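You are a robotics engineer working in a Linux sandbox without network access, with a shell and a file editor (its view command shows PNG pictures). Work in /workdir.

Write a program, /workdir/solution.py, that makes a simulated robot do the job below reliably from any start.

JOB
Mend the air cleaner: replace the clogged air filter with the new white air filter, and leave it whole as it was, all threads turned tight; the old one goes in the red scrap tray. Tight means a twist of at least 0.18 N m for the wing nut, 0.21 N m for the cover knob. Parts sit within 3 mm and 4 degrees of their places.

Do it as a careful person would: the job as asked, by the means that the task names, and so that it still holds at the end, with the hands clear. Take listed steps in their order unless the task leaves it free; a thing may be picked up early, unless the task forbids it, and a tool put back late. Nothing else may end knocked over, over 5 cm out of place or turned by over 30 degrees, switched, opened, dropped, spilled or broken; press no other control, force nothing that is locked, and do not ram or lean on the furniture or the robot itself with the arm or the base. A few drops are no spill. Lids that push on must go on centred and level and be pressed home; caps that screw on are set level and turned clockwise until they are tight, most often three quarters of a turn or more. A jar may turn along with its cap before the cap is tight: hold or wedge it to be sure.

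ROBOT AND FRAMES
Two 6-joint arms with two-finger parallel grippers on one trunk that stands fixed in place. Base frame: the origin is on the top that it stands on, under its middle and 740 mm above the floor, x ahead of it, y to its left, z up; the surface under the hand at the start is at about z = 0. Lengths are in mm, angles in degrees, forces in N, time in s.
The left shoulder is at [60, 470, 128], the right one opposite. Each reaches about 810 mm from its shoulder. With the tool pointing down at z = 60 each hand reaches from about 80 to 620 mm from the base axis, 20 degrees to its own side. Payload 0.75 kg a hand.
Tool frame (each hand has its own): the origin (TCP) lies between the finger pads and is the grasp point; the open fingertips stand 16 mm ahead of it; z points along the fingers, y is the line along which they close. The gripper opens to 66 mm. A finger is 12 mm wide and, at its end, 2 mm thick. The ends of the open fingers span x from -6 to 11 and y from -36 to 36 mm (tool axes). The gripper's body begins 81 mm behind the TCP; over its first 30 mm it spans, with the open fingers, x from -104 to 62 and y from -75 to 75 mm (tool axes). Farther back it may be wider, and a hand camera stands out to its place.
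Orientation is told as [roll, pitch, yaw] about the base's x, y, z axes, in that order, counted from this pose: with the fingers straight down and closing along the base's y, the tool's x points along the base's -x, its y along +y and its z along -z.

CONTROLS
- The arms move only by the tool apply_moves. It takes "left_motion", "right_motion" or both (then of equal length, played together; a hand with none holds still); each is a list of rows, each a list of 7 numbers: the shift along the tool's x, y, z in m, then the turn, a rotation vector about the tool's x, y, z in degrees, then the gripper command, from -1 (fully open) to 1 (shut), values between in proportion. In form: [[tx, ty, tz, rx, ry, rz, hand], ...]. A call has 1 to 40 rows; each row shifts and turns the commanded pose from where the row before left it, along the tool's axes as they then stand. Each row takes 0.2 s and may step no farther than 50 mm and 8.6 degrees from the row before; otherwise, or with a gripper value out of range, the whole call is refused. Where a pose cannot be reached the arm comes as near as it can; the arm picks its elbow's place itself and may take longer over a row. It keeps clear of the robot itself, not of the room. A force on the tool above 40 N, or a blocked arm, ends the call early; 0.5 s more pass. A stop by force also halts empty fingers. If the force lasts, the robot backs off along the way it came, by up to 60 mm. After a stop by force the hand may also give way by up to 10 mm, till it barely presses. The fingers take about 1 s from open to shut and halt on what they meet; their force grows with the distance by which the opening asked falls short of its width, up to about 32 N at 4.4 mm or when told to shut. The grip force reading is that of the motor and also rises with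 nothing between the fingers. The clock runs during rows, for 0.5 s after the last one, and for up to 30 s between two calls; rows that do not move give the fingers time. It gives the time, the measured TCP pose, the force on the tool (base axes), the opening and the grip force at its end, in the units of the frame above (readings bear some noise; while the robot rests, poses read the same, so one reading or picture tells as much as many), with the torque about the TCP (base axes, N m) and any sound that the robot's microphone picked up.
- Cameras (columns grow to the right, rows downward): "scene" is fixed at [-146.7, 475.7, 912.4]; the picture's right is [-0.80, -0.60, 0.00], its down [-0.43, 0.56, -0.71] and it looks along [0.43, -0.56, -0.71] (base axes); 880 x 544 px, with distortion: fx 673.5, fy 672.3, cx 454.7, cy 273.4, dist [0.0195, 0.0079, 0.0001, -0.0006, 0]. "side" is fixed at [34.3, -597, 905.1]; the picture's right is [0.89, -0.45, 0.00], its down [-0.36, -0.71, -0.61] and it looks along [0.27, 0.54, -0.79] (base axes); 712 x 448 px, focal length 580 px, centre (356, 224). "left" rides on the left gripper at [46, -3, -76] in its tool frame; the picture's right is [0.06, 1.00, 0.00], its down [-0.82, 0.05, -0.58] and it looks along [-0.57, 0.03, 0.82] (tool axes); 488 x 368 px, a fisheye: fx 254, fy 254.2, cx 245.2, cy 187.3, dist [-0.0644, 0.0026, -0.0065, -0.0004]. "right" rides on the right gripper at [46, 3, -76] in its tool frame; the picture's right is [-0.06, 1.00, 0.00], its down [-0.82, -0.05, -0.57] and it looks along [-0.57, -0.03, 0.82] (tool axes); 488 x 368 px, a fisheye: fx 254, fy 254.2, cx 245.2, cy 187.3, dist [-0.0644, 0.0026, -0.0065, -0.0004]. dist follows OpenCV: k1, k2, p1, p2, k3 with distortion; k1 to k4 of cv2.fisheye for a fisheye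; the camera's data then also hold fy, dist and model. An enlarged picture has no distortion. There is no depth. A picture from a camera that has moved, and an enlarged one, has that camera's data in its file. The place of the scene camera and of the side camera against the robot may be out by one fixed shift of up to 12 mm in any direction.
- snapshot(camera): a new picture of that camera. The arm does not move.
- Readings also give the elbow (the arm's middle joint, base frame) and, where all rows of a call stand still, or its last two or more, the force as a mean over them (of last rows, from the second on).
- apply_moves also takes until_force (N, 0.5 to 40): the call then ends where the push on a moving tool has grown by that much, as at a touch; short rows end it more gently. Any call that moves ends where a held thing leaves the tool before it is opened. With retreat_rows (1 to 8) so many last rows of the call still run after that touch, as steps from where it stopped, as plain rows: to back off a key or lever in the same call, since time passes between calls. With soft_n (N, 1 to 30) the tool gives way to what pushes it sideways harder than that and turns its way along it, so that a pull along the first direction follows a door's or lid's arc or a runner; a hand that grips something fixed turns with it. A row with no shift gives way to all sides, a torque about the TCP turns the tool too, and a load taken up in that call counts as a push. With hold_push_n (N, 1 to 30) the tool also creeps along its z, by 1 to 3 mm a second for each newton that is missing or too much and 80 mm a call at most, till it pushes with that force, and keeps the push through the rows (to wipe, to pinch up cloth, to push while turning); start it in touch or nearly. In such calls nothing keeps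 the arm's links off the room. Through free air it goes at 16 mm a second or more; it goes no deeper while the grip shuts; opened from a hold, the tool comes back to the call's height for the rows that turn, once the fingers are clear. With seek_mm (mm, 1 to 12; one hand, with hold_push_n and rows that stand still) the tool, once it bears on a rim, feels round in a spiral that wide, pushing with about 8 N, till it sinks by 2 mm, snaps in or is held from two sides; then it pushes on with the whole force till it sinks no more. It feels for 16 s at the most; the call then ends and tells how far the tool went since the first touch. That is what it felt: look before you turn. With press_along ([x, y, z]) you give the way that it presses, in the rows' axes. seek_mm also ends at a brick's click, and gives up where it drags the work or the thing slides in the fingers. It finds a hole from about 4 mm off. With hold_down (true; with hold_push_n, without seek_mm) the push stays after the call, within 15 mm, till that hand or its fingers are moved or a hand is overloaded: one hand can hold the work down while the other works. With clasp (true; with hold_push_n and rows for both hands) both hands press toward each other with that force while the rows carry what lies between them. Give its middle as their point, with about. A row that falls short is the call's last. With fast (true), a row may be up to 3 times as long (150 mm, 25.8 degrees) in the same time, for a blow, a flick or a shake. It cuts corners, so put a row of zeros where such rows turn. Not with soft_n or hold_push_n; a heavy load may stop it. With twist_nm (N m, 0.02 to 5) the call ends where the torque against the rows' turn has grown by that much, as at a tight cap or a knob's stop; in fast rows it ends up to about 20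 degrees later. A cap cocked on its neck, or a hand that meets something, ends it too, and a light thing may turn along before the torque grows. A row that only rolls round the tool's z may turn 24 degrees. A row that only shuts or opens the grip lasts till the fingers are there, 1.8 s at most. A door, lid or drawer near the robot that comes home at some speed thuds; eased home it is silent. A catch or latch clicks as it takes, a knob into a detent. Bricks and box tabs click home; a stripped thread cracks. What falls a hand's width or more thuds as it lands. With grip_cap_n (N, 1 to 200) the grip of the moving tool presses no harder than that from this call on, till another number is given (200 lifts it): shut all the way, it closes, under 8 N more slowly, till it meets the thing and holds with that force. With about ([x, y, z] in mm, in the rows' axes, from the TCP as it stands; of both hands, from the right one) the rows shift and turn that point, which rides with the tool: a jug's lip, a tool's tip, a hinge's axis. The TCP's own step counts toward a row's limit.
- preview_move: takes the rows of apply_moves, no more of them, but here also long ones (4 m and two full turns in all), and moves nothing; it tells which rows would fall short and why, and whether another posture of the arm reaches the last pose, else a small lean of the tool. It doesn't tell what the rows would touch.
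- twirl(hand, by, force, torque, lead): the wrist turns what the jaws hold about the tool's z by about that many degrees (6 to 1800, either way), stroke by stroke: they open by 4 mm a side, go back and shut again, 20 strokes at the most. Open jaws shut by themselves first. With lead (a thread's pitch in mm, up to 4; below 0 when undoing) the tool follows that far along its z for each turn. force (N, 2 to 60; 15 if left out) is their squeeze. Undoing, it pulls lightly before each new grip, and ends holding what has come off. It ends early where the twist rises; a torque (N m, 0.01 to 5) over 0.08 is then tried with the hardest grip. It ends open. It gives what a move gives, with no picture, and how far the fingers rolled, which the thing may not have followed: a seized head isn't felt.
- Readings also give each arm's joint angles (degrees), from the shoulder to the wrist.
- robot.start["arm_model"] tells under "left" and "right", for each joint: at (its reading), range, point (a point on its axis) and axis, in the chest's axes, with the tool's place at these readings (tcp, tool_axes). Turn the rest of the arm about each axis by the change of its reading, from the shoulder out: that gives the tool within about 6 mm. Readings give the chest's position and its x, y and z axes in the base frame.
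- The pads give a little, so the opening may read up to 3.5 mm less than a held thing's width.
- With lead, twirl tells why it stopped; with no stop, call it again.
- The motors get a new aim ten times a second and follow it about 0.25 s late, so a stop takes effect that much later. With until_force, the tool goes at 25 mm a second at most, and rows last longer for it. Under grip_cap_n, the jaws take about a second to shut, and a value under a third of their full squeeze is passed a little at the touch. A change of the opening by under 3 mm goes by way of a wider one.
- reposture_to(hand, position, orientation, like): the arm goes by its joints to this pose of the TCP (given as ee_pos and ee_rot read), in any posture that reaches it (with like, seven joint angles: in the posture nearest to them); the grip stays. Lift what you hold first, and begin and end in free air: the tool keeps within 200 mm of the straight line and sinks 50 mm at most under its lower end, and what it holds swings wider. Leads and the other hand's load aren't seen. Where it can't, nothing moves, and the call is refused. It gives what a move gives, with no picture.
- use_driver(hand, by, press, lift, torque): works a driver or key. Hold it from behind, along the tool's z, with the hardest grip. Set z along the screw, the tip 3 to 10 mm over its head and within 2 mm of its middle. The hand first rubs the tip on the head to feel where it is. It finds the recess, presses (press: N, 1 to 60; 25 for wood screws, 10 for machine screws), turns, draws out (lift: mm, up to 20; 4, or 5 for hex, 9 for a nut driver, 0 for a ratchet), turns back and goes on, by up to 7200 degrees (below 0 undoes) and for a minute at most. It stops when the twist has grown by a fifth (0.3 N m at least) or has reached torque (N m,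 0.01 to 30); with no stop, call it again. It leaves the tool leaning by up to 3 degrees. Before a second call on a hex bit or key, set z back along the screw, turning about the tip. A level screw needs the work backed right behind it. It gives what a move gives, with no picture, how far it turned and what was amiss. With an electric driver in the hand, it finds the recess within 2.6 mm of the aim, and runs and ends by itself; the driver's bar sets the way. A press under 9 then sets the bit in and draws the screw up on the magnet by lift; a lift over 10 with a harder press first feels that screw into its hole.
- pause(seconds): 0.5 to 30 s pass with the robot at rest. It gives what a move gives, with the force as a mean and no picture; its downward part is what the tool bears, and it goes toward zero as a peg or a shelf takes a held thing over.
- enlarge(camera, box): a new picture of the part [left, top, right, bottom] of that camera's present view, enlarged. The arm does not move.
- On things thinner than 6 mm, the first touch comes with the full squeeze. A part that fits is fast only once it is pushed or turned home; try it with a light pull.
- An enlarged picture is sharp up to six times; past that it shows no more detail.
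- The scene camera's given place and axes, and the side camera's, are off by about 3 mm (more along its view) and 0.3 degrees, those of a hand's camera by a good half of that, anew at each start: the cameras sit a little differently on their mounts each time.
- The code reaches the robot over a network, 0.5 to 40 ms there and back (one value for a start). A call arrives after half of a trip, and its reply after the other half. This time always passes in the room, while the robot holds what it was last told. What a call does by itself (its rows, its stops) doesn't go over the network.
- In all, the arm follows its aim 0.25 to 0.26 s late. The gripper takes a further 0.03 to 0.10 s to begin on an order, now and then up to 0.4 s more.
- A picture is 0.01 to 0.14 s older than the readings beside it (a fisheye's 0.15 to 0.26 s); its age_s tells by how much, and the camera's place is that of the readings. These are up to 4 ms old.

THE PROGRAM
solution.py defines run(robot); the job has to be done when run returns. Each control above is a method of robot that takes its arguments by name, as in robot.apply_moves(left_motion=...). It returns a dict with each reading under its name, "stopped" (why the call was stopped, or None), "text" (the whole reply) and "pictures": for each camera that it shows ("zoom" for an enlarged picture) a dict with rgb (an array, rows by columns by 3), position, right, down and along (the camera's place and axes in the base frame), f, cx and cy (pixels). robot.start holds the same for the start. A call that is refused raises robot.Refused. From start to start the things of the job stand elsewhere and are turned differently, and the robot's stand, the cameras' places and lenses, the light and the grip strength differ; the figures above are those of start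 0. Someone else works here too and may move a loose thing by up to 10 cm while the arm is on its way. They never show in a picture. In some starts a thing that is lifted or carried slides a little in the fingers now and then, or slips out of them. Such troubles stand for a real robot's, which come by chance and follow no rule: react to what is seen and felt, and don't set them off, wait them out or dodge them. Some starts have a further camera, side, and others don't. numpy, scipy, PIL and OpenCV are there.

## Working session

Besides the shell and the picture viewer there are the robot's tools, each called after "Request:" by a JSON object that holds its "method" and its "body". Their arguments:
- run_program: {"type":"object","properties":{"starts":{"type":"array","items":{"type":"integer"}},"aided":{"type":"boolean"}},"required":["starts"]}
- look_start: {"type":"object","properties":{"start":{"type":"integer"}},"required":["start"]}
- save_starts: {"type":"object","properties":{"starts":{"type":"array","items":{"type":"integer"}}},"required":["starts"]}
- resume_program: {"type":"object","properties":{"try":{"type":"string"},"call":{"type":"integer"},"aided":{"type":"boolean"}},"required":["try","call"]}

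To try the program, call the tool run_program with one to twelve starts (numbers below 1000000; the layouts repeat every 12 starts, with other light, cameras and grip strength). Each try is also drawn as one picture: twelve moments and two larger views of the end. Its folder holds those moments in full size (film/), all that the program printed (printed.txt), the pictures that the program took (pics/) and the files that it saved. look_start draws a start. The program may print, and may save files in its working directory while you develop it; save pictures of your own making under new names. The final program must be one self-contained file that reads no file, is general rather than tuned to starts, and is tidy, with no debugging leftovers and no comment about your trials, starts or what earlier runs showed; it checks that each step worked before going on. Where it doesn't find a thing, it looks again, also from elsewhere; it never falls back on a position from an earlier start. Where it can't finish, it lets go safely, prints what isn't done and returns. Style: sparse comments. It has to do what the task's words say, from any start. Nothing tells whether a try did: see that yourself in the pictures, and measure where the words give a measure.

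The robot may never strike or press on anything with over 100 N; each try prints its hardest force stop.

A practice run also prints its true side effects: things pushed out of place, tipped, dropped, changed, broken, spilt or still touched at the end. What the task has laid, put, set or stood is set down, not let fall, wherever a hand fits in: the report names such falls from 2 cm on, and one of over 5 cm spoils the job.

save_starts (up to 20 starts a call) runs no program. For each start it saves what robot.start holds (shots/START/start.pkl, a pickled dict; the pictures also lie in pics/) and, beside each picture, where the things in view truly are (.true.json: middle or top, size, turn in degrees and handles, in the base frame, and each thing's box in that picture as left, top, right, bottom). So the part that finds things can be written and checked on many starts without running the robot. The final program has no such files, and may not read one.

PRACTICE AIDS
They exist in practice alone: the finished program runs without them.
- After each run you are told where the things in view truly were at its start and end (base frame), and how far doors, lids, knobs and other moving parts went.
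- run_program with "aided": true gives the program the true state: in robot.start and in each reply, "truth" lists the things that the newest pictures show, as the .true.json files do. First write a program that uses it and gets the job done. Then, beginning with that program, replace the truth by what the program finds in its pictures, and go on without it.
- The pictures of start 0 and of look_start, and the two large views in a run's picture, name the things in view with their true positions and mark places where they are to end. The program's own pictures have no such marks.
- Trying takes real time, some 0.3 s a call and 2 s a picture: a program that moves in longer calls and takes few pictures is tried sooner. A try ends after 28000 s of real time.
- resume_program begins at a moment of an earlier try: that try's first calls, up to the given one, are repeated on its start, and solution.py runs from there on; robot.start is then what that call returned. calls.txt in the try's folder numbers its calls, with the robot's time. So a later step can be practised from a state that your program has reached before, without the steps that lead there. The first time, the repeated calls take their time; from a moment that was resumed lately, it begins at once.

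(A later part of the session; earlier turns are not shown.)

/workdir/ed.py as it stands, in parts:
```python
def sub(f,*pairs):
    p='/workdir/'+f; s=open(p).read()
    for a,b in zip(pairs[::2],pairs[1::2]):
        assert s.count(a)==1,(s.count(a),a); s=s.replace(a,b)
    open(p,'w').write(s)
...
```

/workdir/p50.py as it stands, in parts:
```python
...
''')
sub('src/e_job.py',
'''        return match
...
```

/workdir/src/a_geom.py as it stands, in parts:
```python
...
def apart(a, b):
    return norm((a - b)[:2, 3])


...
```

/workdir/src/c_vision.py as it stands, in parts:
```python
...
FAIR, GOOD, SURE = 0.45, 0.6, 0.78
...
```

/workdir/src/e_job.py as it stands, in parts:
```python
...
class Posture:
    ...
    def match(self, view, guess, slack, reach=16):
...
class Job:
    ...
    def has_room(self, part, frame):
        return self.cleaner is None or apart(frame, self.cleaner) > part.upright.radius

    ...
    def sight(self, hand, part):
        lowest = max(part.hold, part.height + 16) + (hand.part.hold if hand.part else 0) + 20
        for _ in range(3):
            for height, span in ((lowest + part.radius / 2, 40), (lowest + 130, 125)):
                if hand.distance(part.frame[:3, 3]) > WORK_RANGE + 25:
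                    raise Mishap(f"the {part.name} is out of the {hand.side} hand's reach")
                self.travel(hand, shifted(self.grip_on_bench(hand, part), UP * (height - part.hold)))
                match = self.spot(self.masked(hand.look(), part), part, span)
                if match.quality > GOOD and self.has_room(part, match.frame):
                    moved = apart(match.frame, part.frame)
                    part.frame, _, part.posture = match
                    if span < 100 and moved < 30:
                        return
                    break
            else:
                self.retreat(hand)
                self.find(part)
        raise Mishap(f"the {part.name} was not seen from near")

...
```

```bash
cd /workdir && cat src/c_vision.py src/c_zmap.py src/d_hand.py
```

```text
# ---------------------------------------------------------------- vision

def white_balance(rgb):
    pixels = rgb[::3, ::3].reshape(-1, 3) + 1.0
    level = pixels.mean(1)
    pixels = pixels[(level >= np.percentile(level, 55)) & (level <= np.percentile(level, 97))]
    chroma = pixels / pixels.mean(1, keepdims=True)
    grey = np.median(chroma, 0)
    for _ in range(3):
        spread = np.abs(chroma - grey).max(1)
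        grey = np.median(chroma[spread <= np.median(spread)], 0)
    return 1 / grey


def camera_pose(picture):
    u, _, v = np.linalg.svd(np.array([picture["right"], picture["down"], picture["along"]], float).T)
    return pose(picture["position"], u @ v)


class View:

    def __init__(self, picture, gains, frame):
        self.image = (picture["rgb"] * gains).astype(np.float32)
        self.frame = frame
        self.focal = np.array([picture["f"], picture.get("fy", picture["f"])])
        self.centre = np.array([picture["cx"], picture["cy"]]) - 0.5
        self.fisheye = picture.get("model") == "fisheye"
        self.dist = np.zeros(5)
        self.dist[:len(picture.get("dist", ()))] = picture.get("dist", ())
        self.size = np.array(self.image.shape[1::-1])
        self.hidden = np.zeros(self.size[::-1], np.uint8)

    def project(self, points):
        local = carry(inverse(self.frame), points)
        k = self.dist
        if self.fisheye:
            radius = norm(local[..., :2]) + 1e-9
            t = np.minimum(np.arctan2(radius, local[..., 2]), 1.3)
            flat = local[..., :2] * (t * np.polyval([k[3], k[2], k[1], k[0], 1], t * t) / radius)[..., None]
        else:
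            flat = local[..., :2] / np.maximum(local[..., 2:], 1.0)
            flat = flat * np.polyval([k[4], k[1], k[0], 1], np.minimum((flat ** 2).sum(-1), 1.0))[..., None]
        return np.clip(self.centre + self.focal * flat, -2e4, 2e4)

    def inside(self, pixels, margin=3):
        ok = ((pixels >= margin) & (pixels <= self.size - 1 - margin)).all(-1)
        return ok & (norm((pixels - self.centre) / self.focal) < 0.98) if self.fisheye else ok

    def pick(self, image, pixels):
        pixels = np.clip(np.rint(pixels), 0, self.size - 1).astype(int)
        return image[pixels[..., 1], pixels[..., 0]]

    def sample(self, pixels, image=None):
        pixels = pixels.astype(np.float32)
        return cv2.remap(self.image if image is None else image, pixels[..., 0], pixels[..., 1], cv2.INTER_LINEAR,
                         borderMode=cv2.BORDER_REPLICATE)

    def outline(self, points):
        pixels = self.project(points)
        order = cv2.convexHull(pixels.astype(np.float32), returnPoints=False)[:, 0]
        return order, pixels[order]

    def hide(self, shape, mask=None):
        mask = self.hidden if mask is None else mask
        for points, _ in shape:
            hull = np.rint(self.outline(points)[1]).astype(np.int32)
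            cv2.fillConvexPoly(mask, hull, 1)
            cv2.polylines(mask, [hull], True, 1, 3)


def model_edges(view, shape, frame, masked=True):
    """Visible edge samples of a shape: its own points, pixels, outward normals and colours of the inside."""
    mask, found = view.hidden * np.uint8(masked), []
    for points, colour in shape[::-1]:
        solid = carry(frame, points)
        if colour is not None:
            order, corners = view.outline(solid)
            sides = np.roll(corners, -1, 0) - corners
            run = np.r_[0, np.cumsum(norm(sides))]
            at = np.linspace(0, run[-1], int(np.clip(run[-1] / 4, 8, 200)), endpoint=False)
            samples = np.column_stack([np.interp(at, run, c) for c in points[np.r_[order, order[0]]].T])
            normals = unit(sides[np.searchsorted(run[:-1], at, "right") - 1])[:, ::-1] * [1, -1]
            pixels = view.project(carry(frame, samples))
            ok = view.inside(pixels, 5) & (view.pick(mask, pixels) == 0)
            if colour is BRASS or colour is RED:
                body = np.zeros_like(mask)
                view.hide(placed([p for p in shape if p.colour is colour and p.points is not points], frame), body)
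                ok &= view.pick(body, pixels) == 0
            found.append((samples[ok], pixels[ok], normals[ok], np.tile(colour, (ok.sum(), 1))))
        view.hide([Piece(solid, None)], mask)
    return [np.concatenate(column) for column in zip(*found)]


def contrast(difference, colours):
    return np.where(colours.any(-1), (difference * colours).sum(-1), norm(difference) / 1.7)


def nearest_edges(view, pixels, normals, colours, reach):
    """Offset and strength of the best matching picture edge along each normal."""
    steps = np.arange(-reach - 3, reach + 3.01, 0.5)
    line = pixels[:, None] + steps[None, :, None] * normals[:, None]
    along = (normals[:, ::-1] * [1, -1])[:, None]
    profile = sum(view.sample(line + k * along) for k in (-1.5, 0, 1.5)) / 3
    slope = 2 * gaussian_filter1d(profile, 1.6, axis=1, order=1)
    edge = contrast(-slope, colours[:, None])
    peak = (edge >= np.roll(edge, 1, 1)) & (edge > np.roll(edge, -1, 1)) & (np.abs(steps) <= reach)
    score = np.where(peak, edge * (1 - 0.5 * (steps / reach) ** 2), -1)
    best, rows = np.clip(score.argmax(1), 1, len(steps) - 2), np.arange(len(pixels))
    a, b, c = (edge[rows, best + k] for k in (-1, 0, 1))
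    return steps[best] + 0.25 * np.clip((a - c) / (a - 2 * b + c - 1e-9), -1, 1), np.where(score[rows, best] > 0, b, 0)


Match = namedtuple("Match", "frame quality posture", defaults=[None])
FAIR, GOOD, SURE = 0.45, 0.6, 0.78


def fit(view, shape, guess, slack, reach=16):
    """The pose near guess at which the shape's edges lie on those of an enlarged picture.

    slack tells how far the guess may be off along and about the shape's axes, reach the same in pixels.
    quality is the share of the visible edges that were met.
    """
    pivot = UP * 0.75 * max(points[:, 2].max() for points, _ in shape)
    stiffness = np.diag(0.7 / np.square(slack))
    frame, total = guess, np.zeros(6)
    for span in [*np.geomspace(reach, 3, 2 + int(2 * np.log2(reach / 3))), 3]:
        points, pixels, normals, colours = model_edges(view, shape, frame)
        if len(points) < 15:
            return Match(guess, 0.0)
        offset, strength = nearest_edges(view, pixels, normals, colours, span)
        pull = np.stack([((view.project(carry(frame, points + 0.1 * e)) - pixels) * normals).sum(1) * 10
                         for e in np.eye(3)], 1)
        jacobian = np.c_[pull, np.radians(np.cross(points - pivot, pull))]
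        trust, miss = np.clip((strength - 1) / 4, 0, 1), offset
        for scale in np.geomspace(span / 2, span / 7, 6):
            weighted = jacobian.T * (trust / (1 + (miss / scale) ** 2) * (3 / span) ** 1.5)
            step = np.linalg.solve(weighted @ jacobian + stiffness, weighted @ offset - stiffness @ total)
            miss = offset - jacobian @ step
        total += step
        frame = frame @ pose(pivot + step[:3], turn(step[3:])) @ pose(-pivot)
    return Match(frame, np.mean((np.abs(miss) < 1.0) & (strength > 1.5)))


def best(matches):
    return max(matches, key=lambda match: match.quality)


def prefer(match, other):
    return other if other.quality > match.quality + 0.04 else match


def best_fit(view, shape, guesses, slack, reach=16):
    return best(fit(view, shape, guess, slack, reach) for guess in guesses)


def scan(view, shape, area, step, yaws=(0,), wanted=None, keep=4):
    """The upright poses within area (two corners on the bench) at which the picture is most like the shape."""
    offsets = block(np.arange(-10, 11) * step, np.arange(-10, 11) * step, [0])
    smooth, found = cv2.GaussianBlur(view.image, (0, 0), 1.2), []
    for seed in block(*(np.arange(low + 10 * step, high + 10 * step, 21 * step) for low, high in zip(*area)), [0]):
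        centre = view.project(seed)
        if not view.inside(centre, -40):
            continue
        if wanted is not None and (view.pick(view.image, view.project(seed + offsets + 30 * UP)) @ wanted).max() < 20:
            continue
        gap = 1 + 0.7 * step * view.focal[0] / norm(seed - view.frame[:3, 3])
        for yaw in yaws:
            frame = upright(seed, yaw)
            edges = model_edges(view, shape, frame, masked=False)
            if len(edges[0]) < 15:
                continue
            points, _, normals, colours = (column[::1 + len(edges[0]) // 70] for column in edges)
            pixels = view.project(carry(frame, points) + offsets[:, None])
            seen = view.inside(pixels) & (view.pick(view.hidden, pixels) == 0)
            difference = view.sample(pixels - gap * normals, smooth) - view.sample(pixels + gap * normals, smooth)
            score = (np.clip(contrast(difference, colours) / 15, -0.5, 1) * seen).mean(1)
            found.append((score.max(), shifted(frame, offsets[score.argmax()])))
    kept = []
    for _, frame in sorted(found, key=lambda item: -item[0]):
        if sum(apart(frame, other) < 4 * step for other in kept) < min(len(yaws), 2):
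            kept.append(frame)
    return kept[:keep]


def bare_bench(view):
    image = cv2.GaussianBlur(view.image, (0, 0), 1.3) + 5
    level = image.mean(2)
    rough = np.hypot(*np.gradient(np.log(level))) > 0.016
    plain = ~rough & (np.ptp(image, axis=2) < 0.13 * level)
    count, labels = cv2.connectedComponents(cv2.erode(np.uint8(plain), np.ones((3, 3))), connectivity=4)
    pixels = view.project(block(np.arange(50, 500, 10), np.arange(-500, 500, 10), [0]))
    votes = np.bincount(view.pick(labels, pixels[view.inside(pixels)]), minlength=count + 1)[1:count]
    if votes.sum() < 250:
        return np.zeros(level.shape, bool)
    levels = np.bincount(labels.ravel(), level.ravel())[1:] / np.bincount(labels.ravel())[1:]
    usual = np.median(np.repeat(levels, votes))
    bare = np.r_[False, (votes >= 250) & (np.abs(np.log(levels / usual)) < 0.22)][labels]
    return cv2.morphologyEx(np.uint8(bare & (level > 0.55 * usual)), cv2.MORPH_CLOSE, np.ones((3, 3))) > 0


class Relief:
    """For each cell of the bench, the height above which some camera has seen free air."""

    STEP = 10
    CORNER = np.array([-150, -700])

    def __init__(self):
        self.cells = block(*(np.arange(low, 700, self.STEP) for low in self.CORNER), [0]).reshape(-1, 140, 3)
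        self.top = np.full(self.cells.shape[:2], 270.0)

    def carve(self, view):
        bare = bare_bench(view) & (view.hidden == 0)
        for z in range(0, 270, 15):
            pixels = view.project(self.cells + z * UP)
            free = view.inside(pixels) & view.pick(bare, pixels)
            self.top[free] = np.minimum(self.top[free], z)

    def occupy(self, place, radius, height):
        near = norm((self.cells - place)[..., :2]) < radius
        self.top[near] = np.maximum(self.top[near], height)

    def heights(self, shapes, margin):
        """A lookup of the height of things within margin of points, with these shapes added."""
        top = self.top.copy()
        for points, _ in shapes:
            cells = np.rint((points[:, 1::-1] - self.CORNER[::-1]) / self.STEP).astype(np.int32)
            top = np.maximum(top, cv2.fillConvexPoly(np.zeros_like(top), cv2.convexHull(cells), points[:, 2].max()))
        size = 2 * round(margin / self.STEP) + 1
        top = cv2.dilate(top, cv2.getStructuringElement(cv2.MORPH_ELLIPSE, (size, size)))

        def lookup(points):
            cells = np.clip(np.rint((points[..., :2] - self.CORNER) / self.STEP), 0, np.array(top.shape) - 1)
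            return top[cells[..., 0].astype(int), cells[..., 1].astype(int)]
        return lookup


# ---------------------------------------------------------------- hands

OPEN = 66.0
ARM_REACH = 598.0
WRIST_SPAN = 158.0
WRIST_CENTRE = np.array([0.0, 0.0, -200.0])
LOOK_BOX = [120, 0, 370, 250]
# Points on the underside of the fingers and of the gripper's body, in the tool's frame.
HAND_HULL = np.vstack([block((-6, 11), (-36, 36), [16]), block((-15, 15), (-56, 56), [-15]),
                       block((-15, 15), (-75, 75), [-45]), block(np.linspace(-104, 62, 7), (-75, -25, 25, 75), [-81])])


class Hand:
    """One arm. Its pose is its reading put right by what its camera has seen."""

    def __init__(self, robot, side):
        start = robot.start
        self.robot, self.side = robot, side
        self.shoulder = np.add(start["chest position"], start["arm_model"][side]["point"][1])
        self.note(start)
        self.aim = self.reading
        self.home = pose(self.shoulder * [1, 1, 0] + [240, 0, 330], DOWN)
        self.opening = OPEN
        self.eye = self.given_eye = inverse(self.reading) @ camera_pose(start["pictures"][side])
        self.eye_shifts = []
        self.gains = None
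        self.error = self.error_when_empty = np.zeros(6)
        self.lag = np.zeros(6)
        self.part = self.grasp = None
        self.girth, self.slipped, self.askew = 0.0, False, False

    def note(self, reply):
        rotation = Rotation.from_euler("xyz", reply[self.side + "_ee_rot"], degrees=True).as_matrix()
        self.reading = pose(reply[self.side + "_ee_pos"], rotation @ DOWN)
        self.width = reply[self.side + "_gripper_width"]
        self.twist = -np.dot(reply[self.side + "_ft_torque"], self.reading[:3, 2])

    def rest(self, seconds=0.6):
        self.note(self.robot.pause(seconds=seconds))

    @property
    def pose(self):
        return nudged(self.reading, self.error)

    @property
    def wrist(self):
        return self.wrist_at(self.reading)

    @property
    def held(self):
        return self.pose @ self.grasp

    @property
    def friction(self):
        """The force that the joints of a nearly straight arm add to the reading."""
        return np.interp(norm(carry(self.reading, WRIST_CENTRE) - self.shoulder), (555, 590), (0, 7))

    def correct(self, view, correction):
        """Takes on that the view was truly taken from a corrected pose."""
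        self.error = change_between(self.reading, correction @ self.pose)
        view.frame = correction @ view.frame
        if not self.part:
            self.error_when_empty = self.error

    def distance(self, point):
        return norm((point - self.shoulder)[..., :2])

    def wrist_at(self, frame):
        return wrap(bearing(frame[:3, 3] - self.shoulder) - bearing(-frame[:3, 0]))

    def aim_for(self, target):
        """The command that brings the tool to a true pose, leaning outward if it lies too far off."""
        aim = nudged(nudged(target, -self.error), self.lag)
        axis = unit(np.cross(aim[:3, 3] - self.shoulder, UP))
        for _ in range(45):
            if norm(carry(aim, WRIST_CENTRE) - self.shoulder) > ARM_REACH:
                aim = nudged(aim, np.r_[0, 0, 0, axis])
        return aim

    def follow(self, path, **guard):
        """Moves the aim through these poses. Returns whether the guard stopped it; any other stop is raised."""
        for first in range(0, len(path), 40):
            frames = [self.aim, *path[first:first + 40]]
            steps = [inverse(a) @ b for a, b in zip(frames, frames[1:])]
            rows = [np.r_[s[:3, 3] / 1000, turn_vector(s[:3, :3]), 1 - 2 * self.opening / OPEN].tolist() for s in steps]
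            reply = self.robot.apply_moves(**{self.side + "_motion": rows}, **guard)
            self.note(reply)
            self.aim, stop = frames[-1], reply["stopped"]
            if stop and "now the measured" in reply["text"]:
                self.aim = self.reading
            elif stop:
                passed = [frame for a, b in zip(frames, frames[1:]) for frame in line(a, b, 0.3)]
                self.aim = min(passed, key=lambda frame: norm(change_between(frame, self.reading)))
            elif "out of reach" in reply["text"]:
                self.aim = nudged(self.reading, self.lag)
            if self.part and (self.width < self.girth - 5 or "left the tool" in str(stop)):
                self.slipped = True
                raise Mishap(f"the {self.part.name} slipped")
            if stop and "asked" not in stop:
                raise Mishap(f"the {self.side} hand was stopped")
            if stop:
                return True
        return False

    def move(self, target):
        self.follow(line(self.aim, self.aim_for(target), 25 if self.part else 35))

    def rise(self, height):
        self.follow(line(self.aim, shifted(self.aim, UP * height), 10))

    def roll(self, angle, rise=0.0, rate=23.0, **guard):
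        count = int(abs(angle) / rate) + 1
        step = pose(-UP * rise / count, turn(UP * angle / count))
        return self.follow([self.aim @ np.linalg.matrix_power(step, k + 1) for k in range(count)], **guard)

    def turn_to(self, target):
        angle = self.wrist_at(self.aim_for(target)) - self.wrist_at(self.aim)
        if abs(angle) > 12:
            self.roll(angle)

    def approach(self, target, tolerance=0.6):
        """Comes down on the target, each time the same way so that friction acts alike, till it is met."""
        for attempt, leeway in enumerate((1, 1, 1, 2, 3, 4, 5)):
            aim = self.aim_for(target)
            above = shifted(aim, 14 * UP + 4 * unit(np.cross(UP, aim[:3, 3] - self.shoulder)))
            self.follow([*line(self.aim, above, 20), *line(above, aim, 5), aim])
            self.lag += (0.7 if attempt else 1) * (change_between(self.reading, self.aim) - self.lag)
            miss = change_between(self.pose, target)
            if norm(miss * [1, 1, 0.5, 0.5, 0.5, 0.15]) < tolerance * leeway:
                break

    def feel(self, rise, force=5.0, way=UP):
        """Goes up or down by so much. Returns whether something held it back on the way."""
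        goal = self.pose[2, 3] + rise
        for _ in range(6):
            before = self.pose[2, 3]
            if (goal - before) * np.sign(rise) < 0.8:
                break
            end = shifted(self.aim, way / way[2] * (goal - before))
            stopped = self.follow([*line(self.aim, end, 5), end], until_force=force + self.friction)
            if stopped and abs(before - self.pose[2, 3]) < 1:
                return True
        return False

    def twist_to(self, torque):
        """Turns on in small steps till the wrist reads this torque at rest. Returns the highest reading."""
        highest = 0.0
        while highest < torque and self.wrist < WRIST_SPAN + 6:
            self.roll(4)
            self.rest()
            if self.twist < highest - 0.1:
                break
            highest = max(highest, self.twist)
        return highest

    def set_jaws(self, opening):
        self.opening = opening
        self.follow([self.aim])

    def close_on(self, part):
        self.set_jaws(0)
        if not -4.5 < self.width - part.width < 3:
            self.set_jaws(part.clear)
            return False
        self.part, self.grasp, self.girth = part, inverse(self.pose) @ part.frame, self.width
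        self.askew = tilt_of(self.grasp) > 10
        return True

    def release(self):
        part, self.part = self.part, None
        part.frame = self.held
        self.set_jaws(part.clear)
        # After a stop on torque, only the free wrist shows how far the aim has turned.
        yaw = change_between(self.aim, self.reading)[5]
        if abs(yaw) > 1.5:
            self.aim = nudged(self.aim, np.r_[0, 0, 0, UP * yaw])

    def tool_for(self, frame):
        return frame @ inverse(self.grasp)

    def view(self, picture):
        if self.gains is None:
            self.gains = white_balance(picture["rgb"])
        view = View(picture, self.gains, self.pose @ self.eye)
        view.hide(placed(fingers(self.width), self.pose))
        return view

    def place_eye(self, picture):
        """Tells from the open fingers in a picture how far the camera sits off its given place."""
        view = View(picture, 1.0, self.given_eye)
        match = fit(view, fingertips(self.width), np.eye(4), (3, 3, 3, 0.02, 0.02, 0.02), 20)
        if match.quality > 0.7:
            self.eye_shifts.append(match.frame[:3, 3])
            self.eye = shifted(self.given_eye, -np.median(self.eye_shifts, 0))

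    def look(self):
        """An enlarged picture taken at rest. It also tells how a held part sits in the fingers."""
        self.rest()
        picture = self.robot.enlarge(camera=self.side, box=LOOK_BOX)["pictures"]["zoom"]
        if self.width > OPEN - 1 and len(self.eye_shifts) < 3:
            self.place_eye(picture)
        view = self.view(picture)
        if self.part:
            shape = self.part.shape
            match = fit(view, shape, self.held, (3, 3, 3, 2, 2, 6))
            if match.quality < SURE:
                yaws = (-25, 0, 25) if self.part.period else (0,)
                slid = [self.pose @ pose((0, 0, z), turn((0, lean, 0))) @ self.grasp @ upright((0, 0, 0), yaw)
                        for z in (0, 5, 10) for lean in (-8, 0, 8) for yaw in yaws]
                match = prefer(match, best_fit(view, shape, slid, (4, 4, 4, 5, 5, 8), 20))
            if match.quality >= FAIR:
                self.grasp = inverse(self.pose) @ match.frame
            self.askew = match.quality < FAIR or tilt_of(self.grasp) > 10
            view.hide(placed(shape, self.held))
        return view
```

```bash
cd /workdir && cat build.py devtail.py lg.sh ed.py
```

```text
import glob,sys
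s=''.join(open(f).read() for f in sorted(glob.glob('/workdir/src/*.py')))
if 'final' not in sys.argv:
    s+=open('/workdir/devtail.py').read()
    for a in sys.argv[1:]: s+=f'\n_STATE = {open(a,"rb").read()!r}\n' if a.endswith('.z') else open(a).read()
open('/workdir/solution.py','w').write(s)
compile(s,'solution.py','exec')


# ================================================================ development only
import sys, time, pickle, traceback, os, zlib
np.set_printoptions(precision=2, suppress=True, linewidth=200)
_print = print
_L = {"n": 0, "t": 0, "truth": {}, "views": 0}
def log(*a):
    with open("log.txt", "a") as f: _print(f"[{_L['n']} {_L['t']:.0f}]", *a, file=f)
def show(F): return f"{F[:3,3]} tilt {np.degrees(F[:2,2])} yaw {bearing(F[:3,0]):.1f}"
_TN = {"new filter": "white air filter", "clogged filter": "clogged air filter", "cover": "air cleaner cover", "scrap tray": "red scrap tray"}
def tru(part):
    t = _L["truth"].get(_TN.get(part.name, part.name))
    if not t or "centre" not in t: return ""
    return f"TRUE {t['centre'][:2]} foot {t['foot_top_z'][0]} yaw {t['yaw']} tilt {t['tilt']}"
class Proxy:
    def __init__(s, r): s.r = r; s.start = r.start; s.Refused = r.Refused
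    def __getattr__(s, name):
        def call(**kw):
            rep = getattr(s.r, name)(**kw); _L["n"] += 1; _L["t"] = rep.get("t", _L["t"]); _L["rep"] = rep
            for t in rep.get("truth") or []: _L["truth"][t["name"]] = t
            if name == "apply_moves":
                k = "left" if "left_motion" in kw else "right"; rows = np.array(kw[k + "_motion"])
                g = {a: b for a, b in kw.items() if "motion" not in a}
                log(f"      {k[0]} {len(rows)} rows d{rows[:,:3].sum(0)*1000} r{rows[:,5].sum():.0f} {g or ''} p{rep[k+'_ee_pos']} q6 {rep[k+'_joint angles'][-1]} F{rep[k+'_force']} T{rep[k+'_ft_torque'][2]*100:.0f} w{rep[k+'_gripper_width']}", rep["stopped"] or "",
                    "")
            odd = [l for l in rep.get("text", "").split("\n") if any(x in l.lower() for x in ("sound", "heard", "short", "click", "thud", "crack"))]
            if odd: log("NOTE", *odd)
            return rep
        return call
_fit = fit
_best = best
def best(ms):
    ms = list(ms); m = _best(ms); _L["q"] = f"q{m.quality*100:.0f} view {_L['n']} (best of {len(ms)})"; return m
def _cur(): return _L.get("view")
def _wrap(cls, name, after=None):
    f = getattr(cls, name)
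    def g(self, *a, **k):
        d = [x.name if isinstance(x, Part) else x.side if isinstance(x, Hand) else "" if isinstance(x, (np.ndarray, list, View)) else x for x in a]
        if after is None: log(f"> {name}", *d)
        r = f(self, *a, **k)
        if after: log(f"  {name}:", after(self, r, *a))
        return r
    g.__name__ = name; setattr(cls, name, g)
def _keep(view, shape, m, kind):
    if not hasattr(view, "id"):
        _L["views"] += 1; view.id = _L["n"]
    os.makedirs("fits", exist_ok=True)
    _L.setdefault("fits", {}).setdefault(view.id, []).append(([(np.float32(a), b) for a, b in shape], m.frame, m.quality, np.packbits(view.hidden), view.frame))
    pickle.dump(dict(fits=_L["fits"][view.id], focal=view.focal, centre=view.centre, truth=dict(_L["truth"]), image=cv2.imencode(".png", np.uint8(np.clip(view.image + .5, 0, 255)))[1]), open(f"fits/{view.id:04d}.pkl", "wb"))
    _L["q"] = f"q{m.quality*100:.0f} view {view.id}"
def fit(view, shape, guess, slack, reach=16):
    m = _fit(view, shape, guess, slack, reach)
    if reach != 8: _keep(view, shape, m, "fit")
    return m
def best_fit(view, shape, guesses, slack, reach=16):
    m = max((_fit(view, shape, g, slack, reach) for g in guesses), key=lambda m: m.quality); _keep(view, shape, m, "best"); _L["q"] += " (wide)"; return m
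for _n in ("take_off", "remove", "install", "scrap", "fetch", "pick_up", "put_on", "undo", "sight", "find", "retreat", "set_down", "turn_over", "locate", "withdraw"): _wrap(Job, _n)
_wrap(Job, "search", lambda s, r, *a: f"{a[0].name} {PN(a[0], r)} {show(r.frame)} q{r.quality*100:.0f} {_L['n']}")
def PN(p, m): return "" if m.posture is p.upright else f"POSTURE{p.others.index(m.posture) + 1}"
_wrap(Job, "observe", lambda s, r, h, *a: f"err {h.error} {_L['q']}" + (f" held {show(inverse(s.cleaner) @ h.pose @ h.grasp)}" if h.part else ""))
_wrap(Job, "inspect", lambda s, r, h, p, *a: f"{p.name} {show(inverse(s.cleaner) @ p.frame)} {_L['q']} {tru(p)}")
_wrap(Job, "spot", lambda s, r, v, p, *a: f"{p.name} {PN(p, r)} {show(r.frame)} {_L['q']} {tru(p)}")
_wrap(Job, "calibrate", lambda s, r, h: f"eye shifts {np.array(h.eye_shifts).round(1).tolist()} err {h.error}")
_wrap(Job, "free_place", lambda s, r, *a: r)
_wrap(Hand, "look", lambda s, r: f"in hand {show(inverse(s.grasp))} {_L['q']} {tru(s.part)}" if s.part else "")
_wrap(Hand, "approach", lambda s, r, t, *a: f"miss {change_between(s.pose, t)} lag {s.lag}")
_wrap(Hand, "feel", lambda s, r, *a: f"{r} z {s.pose[2,3]:.1f}" + (f" foot {s.held[2,3]:.1f} {s.held[:2,3]} {tru(s.part)}" if s.part else ""))
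_wrap(Hand, "twist_to", lambda s, r, *a: f"{r:.2f}")
_wrap(Job, "tighten", lambda s, r, p: f"{p.name} {r:.2f}")
def print(*a): log("PRINT", *a); _print(*a)
_PARTS = ("new", "old", "plate", "nut", "cover", "knob", "tray")
_HF = ("aim", "home", "reading", "opening", "width", "twist", "eye", "eye_shifts", "gains", "error", "error_when_empty", "lag", "grasp", "girth", "slipped", "askew")
def _dump(j):
    nm = {id(getattr(j, n)): n for n in _PARTS}; st = {k: v for k, v in j.robot.start.items() if k not in ("text", "truth")}
    st["pictures"] = {c: {**p, "rgb": None} for c, p in st["pictures"].items()}
    d = dict(v=1, start=st, frames={n: getattr(j, n).frame for n in _PARTS}, postures={n: ([getattr(j, n).upright, *getattr(j, n).others].index(getattr(j, n).posture), [[getattr(j, n).upright, *getattr(j, n).others].index(x) for x in getattr(j, n).doubts]) for n in _PARTS}, mounted=[nm[id(p)] for p in j.mounted], top=np.int16(j.relief.top), cleaner=j.cleaner, worker=j.hands.index(j.worker), todo=len(j.todo),
             hands=[{**{f: getattr(h, f) for f in _HF}, "part": nm.get(id(h.part))} for h in j.hands], n=_L["n"], fallen=j.fallen and (j.hands.index(j.fallen[0]), nm[id(j.fallen[1])]))
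    os.makedirs("states", exist_ok=True); open(f"states/{_L['n']:04d}.z", "wb").write(zlib.compress(pickle.dumps(d)))
_recover, _init = Job.recover, Job.__init__
def _rec(j):
    if j.worker: _dump(j)
    _recover(j)
Job.recover = _rec
def _ini(j, robot):
    d = pickle.loads(zlib.decompress(_STATE)) if "_STATE" in globals() else None
    if d: robot.start = d["start"]
    _init(j, robot)
    if not d: return
    for n in _PARTS: getattr(j, n).frame = d["frames"][n]
    for n, (k, dropped) in d.get("postures", {}).items(): p = getattr(j, n); A = [p.upright, *p.others]; p.posture, p.doubts = A[k], (tuple(A[i] for i in dropped) if isinstance(dropped, list) else p.others if dropped else ())
    j.mounted = [getattr(j, n) for n in d["mounted"]]; j.relief.top = np.float64(d["top"]); j.cleaner = d["cleaner"]; j.worker = j.hands[d["worker"]]; j.todo = j.todo[-d["todo"] - ("v" not in d):]
    for h, s in zip(j.hands, d["hands"]): vars(h).update({"error_when_empty": s["error"], **s}, part=s["part"] and getattr(j, s["part"]))
    j.fallen = d["fallen"] and (j.hands[d["fallen"][0]], getattr(j, d["fallen"][1])); _L["n"] = d["n"]
Job.__init__ = _ini
_run = run
def run(robot):
    t0 = time.process_time()
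    try:
        (experiment if "experiment" in globals() else _run)(Proxy(robot))
    except Exception:
        log(traceback.format_exc()); _print(traceback.format_exc().strip().split("\n")[-1][:200])
    _print("calls", _L["n"], "t", _L["t"], "cpu", round(time.process_time() - t0))
_mend = Job.mend
def _m(j):
    try: _mend(j)
    except Exception: log(traceback.format_exc()); raise
Job.mend = _m
#!/bin/bash
# lg.sh run from to [grep -E pattern]
awk -v a=$2 -v b=$3 '{n=substr($1,2)+0; if (n>=a && n<=b) print}' runs/$1/log.txt | grep -v "look: $" | grep -E "${4:-.}" | sed -E 's/  +/ /g; s/\[ /[/g; s/ \]/]/g; s/([0-9]\.[0-9])[0-9]+/\1/g; s/d\[-?0\. -?0\. -?0\.\] //; s/ r-?0 / /; s/ view [0-9]+//; s/stopped in row ([0-9]+) \([a-z]+ hand\): /STOP\1 /; s/; the commanded pose.*//; s/, /,/g; s/ rows//' | cut -c1-${W:-170}
def sub(f,*pairs):
    p='/workdir/'+f; s=open(p).read()
    for a,b in zip(pairs[::2],pairs[1::2]):
        assert s.count(a)==1,(s.count(a),a); s=s.replace(a,b)
    open(p,'w').write(s)
def between(f,a,b,new):
    p='/workdir/'+f; s=open(p).read(); i=s.index(a); j=s.index(b,i+1) if b else len(s); open(p,'w').write(s[:i]+new+s[j:])
```

```bash
cd /workdir && grep -H "  spot:" runs/0{2,3,4}*/log.txt | awk '{for(i=1;i<=NF;i++) if ($i ~ /^q[0-9]+$/) {q=substr($i,2)+0; if (q<70) print}}' | sed -E 's/  +/ /g; s/([0-9]\.[0-9])[0-9]+/\1/g; s/runs\///; s/\/log.txt//; s/tilt.*yaw [-0-9.]+ q/q/' | cut -c1-150 | head -80
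```

```text
020_start120:[510 700] spot: wing nut [ 299.9 -479.5 -0.7] q0 view 510 (best of 5) 
020_start123:[689 967] spot: cover [237.3 442.4 -6.3] q14 view 689 (best of 2) 
020_start123:[692 970] spot: cover [204.8 399.0 -4.8 ] q62 view 692 (best of 5) 
022_start111:[928 1316] spot: cover [295.4 395.3 -6.5] q22 view 928 (best of 2) TRUE [302.0, 379.0] foot 0.0 yaw 161.0 tilt 0
022_start121:[453 624] spot: new filter [116.0 193.9 1.9] q9 view 453 (best of 4) TRUE [88.0, 174.0] foot 0.0 yaw 66.0 tilt 0
023_start111:[746 1044] spot: cover knob [418.2 101.4 -1.2] q19 view 746 (best of 5) TRUE [420.0, 65.0] foot 0.0 yaw -59.0 tilt 0
025_start140:[507 702] spot: wing nut [ 241.4 -160.1 -1.1] q0 view 507 (best of 5) 
026_start140:[507 702] spot: wing nut [ 241.4 -160.1 -1.1] q0 view 507 (best of 5) TRUE [245.0, -64.0] foot 0.0 yaw 127.0 tilt 0
028_start145:[724 1011] spot: cover [ 202.8 -334.4 -1.4] q11 view 724 (best of 2) 
028_start146:[478 678] spot: filter plate [ 325.7 -244.9 0.3 ] q69 view 478 (best of 5) 
028_start153:[357 497] spot: clogged filter [249.5 77.7 -0.6] q7 view 357 (best of 5) 
028_start153:[360 500] spot: clogged filter [173.9 134.8 0.9] q50 view 360 (best of 5) 
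031_start157:[743 1020] spot: cover [ 259.2 -201.0 -2.8] q19 view 743 (best of 2) 
031_start157:[746 1023] spot: cover [323.6 -95.9 0.7 ] q34 view 746 (best of 5) 
031_start157:[759 1033] spot: cover [316.5 -58.2 3.1] q29 view 759 (best of 2) 
031_start157:[765 1038] spot: cover [313.1 -45.9 18.4] q47 view 765 (best of 2) 
031_start157:[768 1040] spot: cover [312.5 -47.7 12.6] q62 view 768 (best of 5) 
031_start157:[771 1043] spot: cover [317.3 -43.9 16.1 ] q53 view 771 (best of 2) 
031_start157:[774 1046] spot: cover [313.0 -48.0 12.9] q62 view 774 (best of 5) 
031_start157:[777 1048] spot: cover [313.4 -46.6 18.0] q50 view 777 (best of 2) 
031_start157:[780 1051] spot: cover [312.2 -48.2 12.0] q58 view 780 (best of 5) 
031_start157:[828 1088] spot: cover [ 167.2 -139.9 -6.1] q28 view 828 (best of 2) 
031_start157:[831 1091] spot: cover [ 182.6 -103.2 6.0] q43 view 831 (best of 5) 
031_start157:[845 1103] spot: cover [316.9 -57.9 2.8] q29 view 845 (best of 2) 
031_start157:[848 1106] spot: cover [315.4 -48.4 7.2] q56 view 848 (best of 5) 
031_start157:[871 1126] spot: cover [313.7 -46.1 18.2 ] q46 view 871 (best of 2) 
031_start157:[874 1128] spot: cover [313.7 -48.0 12.7] q60 view 874 (best of 5) 
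031_start157:[888 1140] spot: cover [316.5 -56.0 4.1] q29 view 888 (best of 2) 
031_start157:[891 1143] spot: cover [318.1 -49.4 7.4] q61 view 891 (best of 5) 
031_start157:[894 1146] spot: cover [312.0 -44.6 18.6] q46 view 894 (best of 2) 
031_start157:[897 1148] spot: cover [310.8 -40.0 9.8] q63 view 897 (best of 5) 
031_start157:[900 1150] spot: cover [312.9 -43.6 16.4] q53 view 900 (best of 2) 
031_start157:[903 1153] spot: cover [314.1 -43.1 8.9] q62 view 903 (best of 5) 
031_start157:[906 1156] spot: cover [313.5 -43.3 16.6] q56 view 906 (best of 2) 
031_start157:[912 1161] spot: cover [312.4 -43.4 17.0] q49 view 912 (best of 2) 
031_start157:[915 1163] spot: cover [312.1 -48.0 12.8] q57 view 915 (best of 5) 
031_start157:[983 1217] spot: cover [315.5 -57.7 2.1] q29 view 983 (best of 2) 
031_start157:[986 1220] spot: cover [312.9 -47.5 5.2] q65 view 986 (best of 5) 
031_start157:[989 1222] spot: cover [313.2 -46.3 18.3] q46 view 989 (best of 2) 
031_start157:[992 1225] spot: cover [313.2 -47.9 12.1] q57 view 992 (best of 5) 
031_start158:[801 1071] spot: filter plate [ 331.7 -102.5 -1.3] q63 view 801 
031_start162:[352 494] spot: filter plate [158.7 257.8 3.4] q69 view 352 (best of 5) 
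031_start162:[471 645] spot: filter plate [158.0 257.9 3.6] q62 view 471 (best of 5) 
031_start162:[743 1025] spot: cover knob [174.4 201.8 -1.6] q19 view 743 (best of 5) 
031_start167:[506 702] spot: filter plate [ 397.0 -267.4 3.9] q69 view 506 (best of 4) 
033_start158:[497 688] spot: filter plate [ 330.6 -107.2 0.9] q62 view 497 TRUE [321.0, -120.0] foot 0.0 yaw 123.0 tilt 0
034_start157:[743 1020] spot: cover [ 260.4 -201.4 0.1] q16 view 743 (best of 7) TRUE [300.0, -45.0] foot 0.0 yaw 138.0 tilt 180
034_start157:[746 1023] spot: cover POSTURE1 [ 218.8 -173.8 -0.4] q52 view 746 (best of 13) TRUE [300.0, -45.0] foot 0.0 yaw 138.0 tilt 180
035_start158:[435 609] spot: new filter [ 396.4 -379.3 4.4] q40 view 435 (best of 8) TRUE [402.0, -394.0] foot -5.0 yaw -62.0 tilt 47
035_start158:[438 612] spot: new filter POSTURE1 [ 302.6 -366.0 1.9] q47 view 438 (best of 9) TRUE [402.0, -394.0] foot -5.0 yaw -62.0 tilt 47
035_start158:[468 672] spot: new filter POSTURE1 [ 10.5 -171.9 3.3] q61 view 468 (best of 9) TRUE [402.0, -394.0] foot -5.0 yaw -62.0 tilt 47
036_start158:[438 622] spot: new filter POSTURE1 [219.3 25.2 4.1] q38 view 438 (best of 8) TRUE [200.0, 9.0] foot -3.0 yaw 8.0 tilt 90
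036_start158:[441 625] spot: new filter POSTURE1 [214.6 28.9 -2.7] q60 view 441 (best of 9) TRUE [200.0, 9.0] foot -3.0 yaw 8.0 tilt 90
036_start158:[456 659] spot: new filter POSTURE1 [207.6 21.5 -3.1] q65 view 456 (best of 9) TRUE [200.0, 9.0] foot -3.0 yaw 8.0 tilt 90
036_start158:[459 661] spot: new filter POSTURE1 [209.3 23.3 -2.9] q60 view 459 (best of 9) TRUE [200.0, 9.0] foot -3.0 yaw 8.0 tilt 90
036_start158:[473 680] spot: new filter POSTURE1 [206.7 28.3 -4.0] q49 view 473 (best of 5) TRUE [204.0, 9.0] foot -5.0 yaw 8.0 tilt 90
036_start158:[476 683] spot: new filter POSTURE1 [210.0 24.6 -0.7 ] q64 view 476 (best of 5) TRUE [204.0, 9.0] foot -5.0 yaw 8.0 tilt 90
036_start158:[482 690] spot: new filter POSTURE1 [205.8 22.8 -6.2] q59 view 482 (best of 5) TRUE [204.0, 9.0] foot -5.0 yaw 8.0 tilt 90
036_start158:[485 693] spot: new filter POSTURE1 [205.8 21.4 -4.5] q40 view 485 (best of 5) TRUE [204.0, 9.0] foot -5.0 yaw 8.0 tilt 90
036_start158:[502 724] spot: new filter POSTURE1 [368.0 133.4 -6.2] q32 view 502 (best of 5) TRUE [204.0, 9.0] foot -5.0 yaw 8.0 tilt 90
036_start158:[505 726] spot: new filter POSTURE1 [362.6 96.5 -6.3] q41 view 505 (best of 5) TRUE [204.0, 9.0] foot -5.0 yaw 8.0 tilt 90
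036_start158:[520 749] spot: new filter POSTURE1 [203.3 -1.4 0.5] q46 view 520 (best of 5) TRUE [204.0, 9.0] foot -5.0 yaw 8.0 tilt 90
036_start158:[523 752] spot: new filter POSTURE1 [197.1 -1.9 -4.7] q66 view 523 (best of 5) TRUE [204.0, 9.0] foot -5.0 yaw 8.0 tilt 90
036_start158:[529 759] spot: new filter POSTURE1 [200.1 0.5 -0.3] q64 view 529 (best of 5) TRUE [204.0, 9.0] foot -5.0 yaw 8.0 tilt 90
038_start158:[593 880] spot: clogged filter POSTURE1 [187.4 23.8 13.3] q45 view 593 (best of 9) TRUE [189.0, 23.0] foot -11.0 yaw -176.0 tilt 90
039_start172:[479 652] spot: filter plate [ 273.5 -128.4 1.8] q69 view 479 (best of 5) 
039_start174:[473 683] spot: wing nut [118.5 170.0 0.1] q0 view 473 (best of 5) 
039_start178:[461 644] spot: filter plate [390.0 108.5 1.7] q67 view 461 (best of 4) 
040_start131:[527 741] spot: filter plate [ 407.7 -138.2 2.6] q68 view 527 (best of 5) 
040_start165:[514 737] spot: filter plate POSTURE1 [ 345.8 -175.5 -0.6] q11 view 514 (best of 5) 
040_start165:[521 745] spot: filter plate POSTURE1 [ 343.2 -209.1 -0.3] q15 view 521 (best of 5) 
040_start165:[528 753] spot: filter plate POSTURE1 [ 336.2 -227.8 -7.3] q63 view 528 (best of 5) 
040_start165:[538 765] spot: filter plate POSTURE1 [ 346.5 -176.0 -0.9] q11 view 538 (best of 5) 
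040_start165:[546 775] spot: filter plate POSTURE1 [ 337. -227.6 -7.3] q65 view 546 (best of 5) 
040_start165:[556 786] spot: filter plate POSTURE1 [ 386.1 -213.5 0.0] q9 view 556 (best of 5) 
040_start165:[563 794] spot: filter plate POSTURE1 [ 336.3 -227.8 -7.8] q68 view 563 (best of 5) 
```

```bash
cd /workdir && python3 - <<'E'
from ed import *
sub('src/e_job.py', '''                if match.quality > GOOD and self.has_room(part, match.frame):
                    moved = apart(match.frame, part.frame)
                    part.frame''', '''                moved = apart(match.frame, part.frame)
                if match.quality > (GOOD if part.doubts or moved > 12 else FAIR) and self.has_room(part, match.frame):
                    part.frame''')
E
awk 'length>120' src/*.py; cp -r src src_041; python3 build.py
```

```text
(no output)
```

Request:
{"method": "run_program", "body": {"starts": [148,165]}}

```text
start 148: the program ran to its end; ended at 1305 s after 907 calls; force stops 0; side effects: none; picture: runs/041_start148/film.png
truly, at the start (base frame, mm): white air filter middle [378.0, -284.0, 25.0], turned -173.0 degrees; air cleaner cover middle [260.0, -280.0, 116.0], turned -90.0 degrees; cover knob middle [260.0, -280.0, 170.0], turned -90.0 degrees; red scrap tray top [280.0, 100.0, 4.0], turned -90.0 degrees; beige paver middle [520.0, -530.0, 12.0], turned -82.0 degrees
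truly, at the end (base frame, mm): white air filter middle [260.0, -280.0, 97.0], turned -68.0 degrees; air cleaner cover middle [261.0, -281.0, 116.0], turned -104.0 degrees; cover knob middle [260.0, -280.0, 170.0], turned 60.0 degrees; clogged air filter middle [285.0, 101.0, 29.0], turned -145.0 degrees; red scrap tray top [280.0, 100.0, 4.0], turned -90.0 degrees; beige paver middle [520.0, -530.0, 12.0], turned -82.0 degrees
new filter: 1.0 mm off its seat
filter plate: 0.9 mm off its seat
wing nut: 0.6 mm off its seat, tight at 0.37 N m
cover: 1.0 mm off its seat
cover knob: 1.1 mm off its seat, tight at 0.44 N m
calls 907 t 1304.5 cpu 41

start 165: the program ran to its end; ended at 1290 s after 886 calls; force stops 0; side effects: none; picture: runs/041_start165/film.png
truly, at the start (base frame, mm): white air filter middle [92.0, -21.0, 25.0], turned -82.0 degrees; air cleaner cover middle [110.0, -180.0, 116.0], turned -90.0 degrees; cover knob middle [110.0, -180.0, 170.0], turned -90.0 degrees; red scrap tray top [130.0, 200.0, 4.0], turned -90.0 degrees; leaflet middle [367.0, 328.0, 133.0], turned -75.0 degrees; beige paver middle [370.0, -430.0, 12.0], turned -82.0 degrees
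truly, at the end (base frame, mm): white air filter middle [110.0, -180.0, 97.0], turned 16.0 degrees; air cleaner cover middle [110.0, -181.0, 116.0], turned -86.0 degrees; cover knob middle [110.0, -180.0, 170.0], turned -1.0 degrees; clogged air filter middle [135.0, 199.0, 29.0], turned 36.0 degrees; red scrap tray top [130.0, 200.0, 4.0], turned -90.0 degrees; leaflet middle [367.0, 328.0, 133.0], turned -75.0 degrees; beige paver middle [370.0, -430.0, 12.0], turned -82.0 degrees
new filter: 1.1 mm off its seat
filter plate: 0.5 mm off its seat
wing nut: 0.3 mm off its seat, tight at 0.40 N m
cover: 1.1 mm off its seat
cover knob: 1.0 mm off its seat, tight at 0.43 N m
calls 886 t 1290.2 cpu 40
```

```bash
cd /workdir && grep -hE "PRINT|slipped|POSTURE" runs/041_start148/log.txt runs/041_start165/log.txt | cut -c1-160 | head -30; diff -r src src_041 && echo same
```

```text
[490 702] PRINT new filter: 1.0 mm off its seat
[526 750] PRINT filter plate: 0.9 mm off its seat
[702 1001] PRINT wing nut: 0.6 mm off its seat, tight at 0.37 N m
[759 1076] PRINT cover: 1.0 mm off its seat
[883 1267] PRINT cover knob: 1.1 mm off its seat, tight at 0.44 N m
[464 672] PRINT new filter: 1.1 mm off its seat
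[506 728] PRINT filter plate: 0.5 mm off its seat
[701 999] PRINT wing nut: 0.3 mm off its seat, tight at 0.40 N m
[742 1052] PRINT cover: 1.1 mm off its seat
[863 1249] PRINT cover knob: 1.0 mm off its seat, tight at 0.43 N m
same
```

View /workdir/runs/041_start165/film.png

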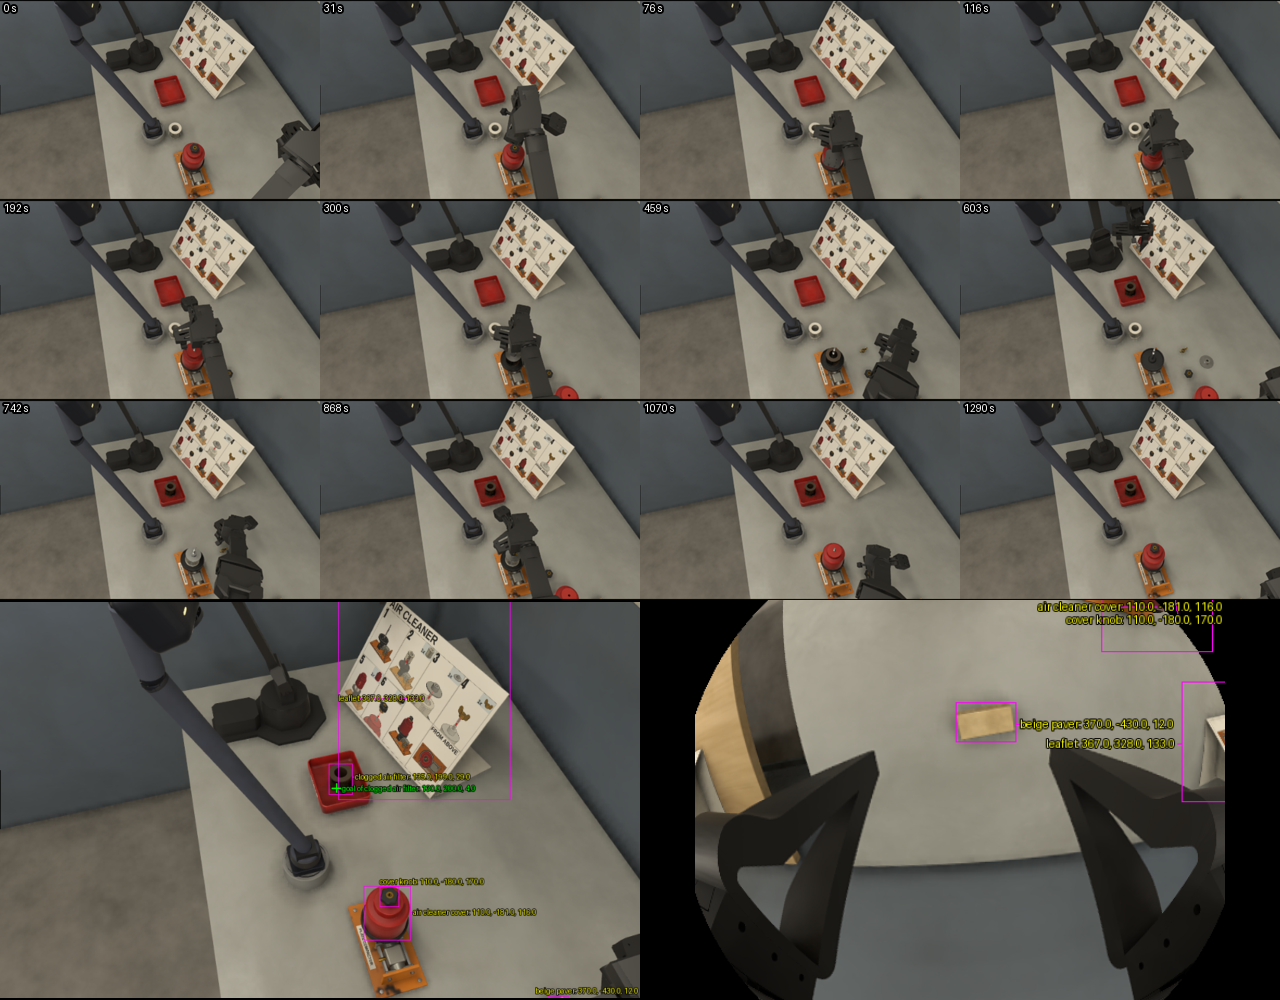

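```bash
cd /workdir && python3 build.py final && wc -l solution.py && grep -nE "open\(|pickle|truth|log\(" solution.py; python3 -m pyflakes solution.py 2>/dev/null; cp solution.py final_042.py
```

```text
1304 solution.py
383:    rough = np.hypot(*np.gradient(np.log(level))) > 0.016
392:    bare = np.r_[False, (votes >= 250) & (np.abs(np.log(levels / usual)) < 0.22)][labels]
```

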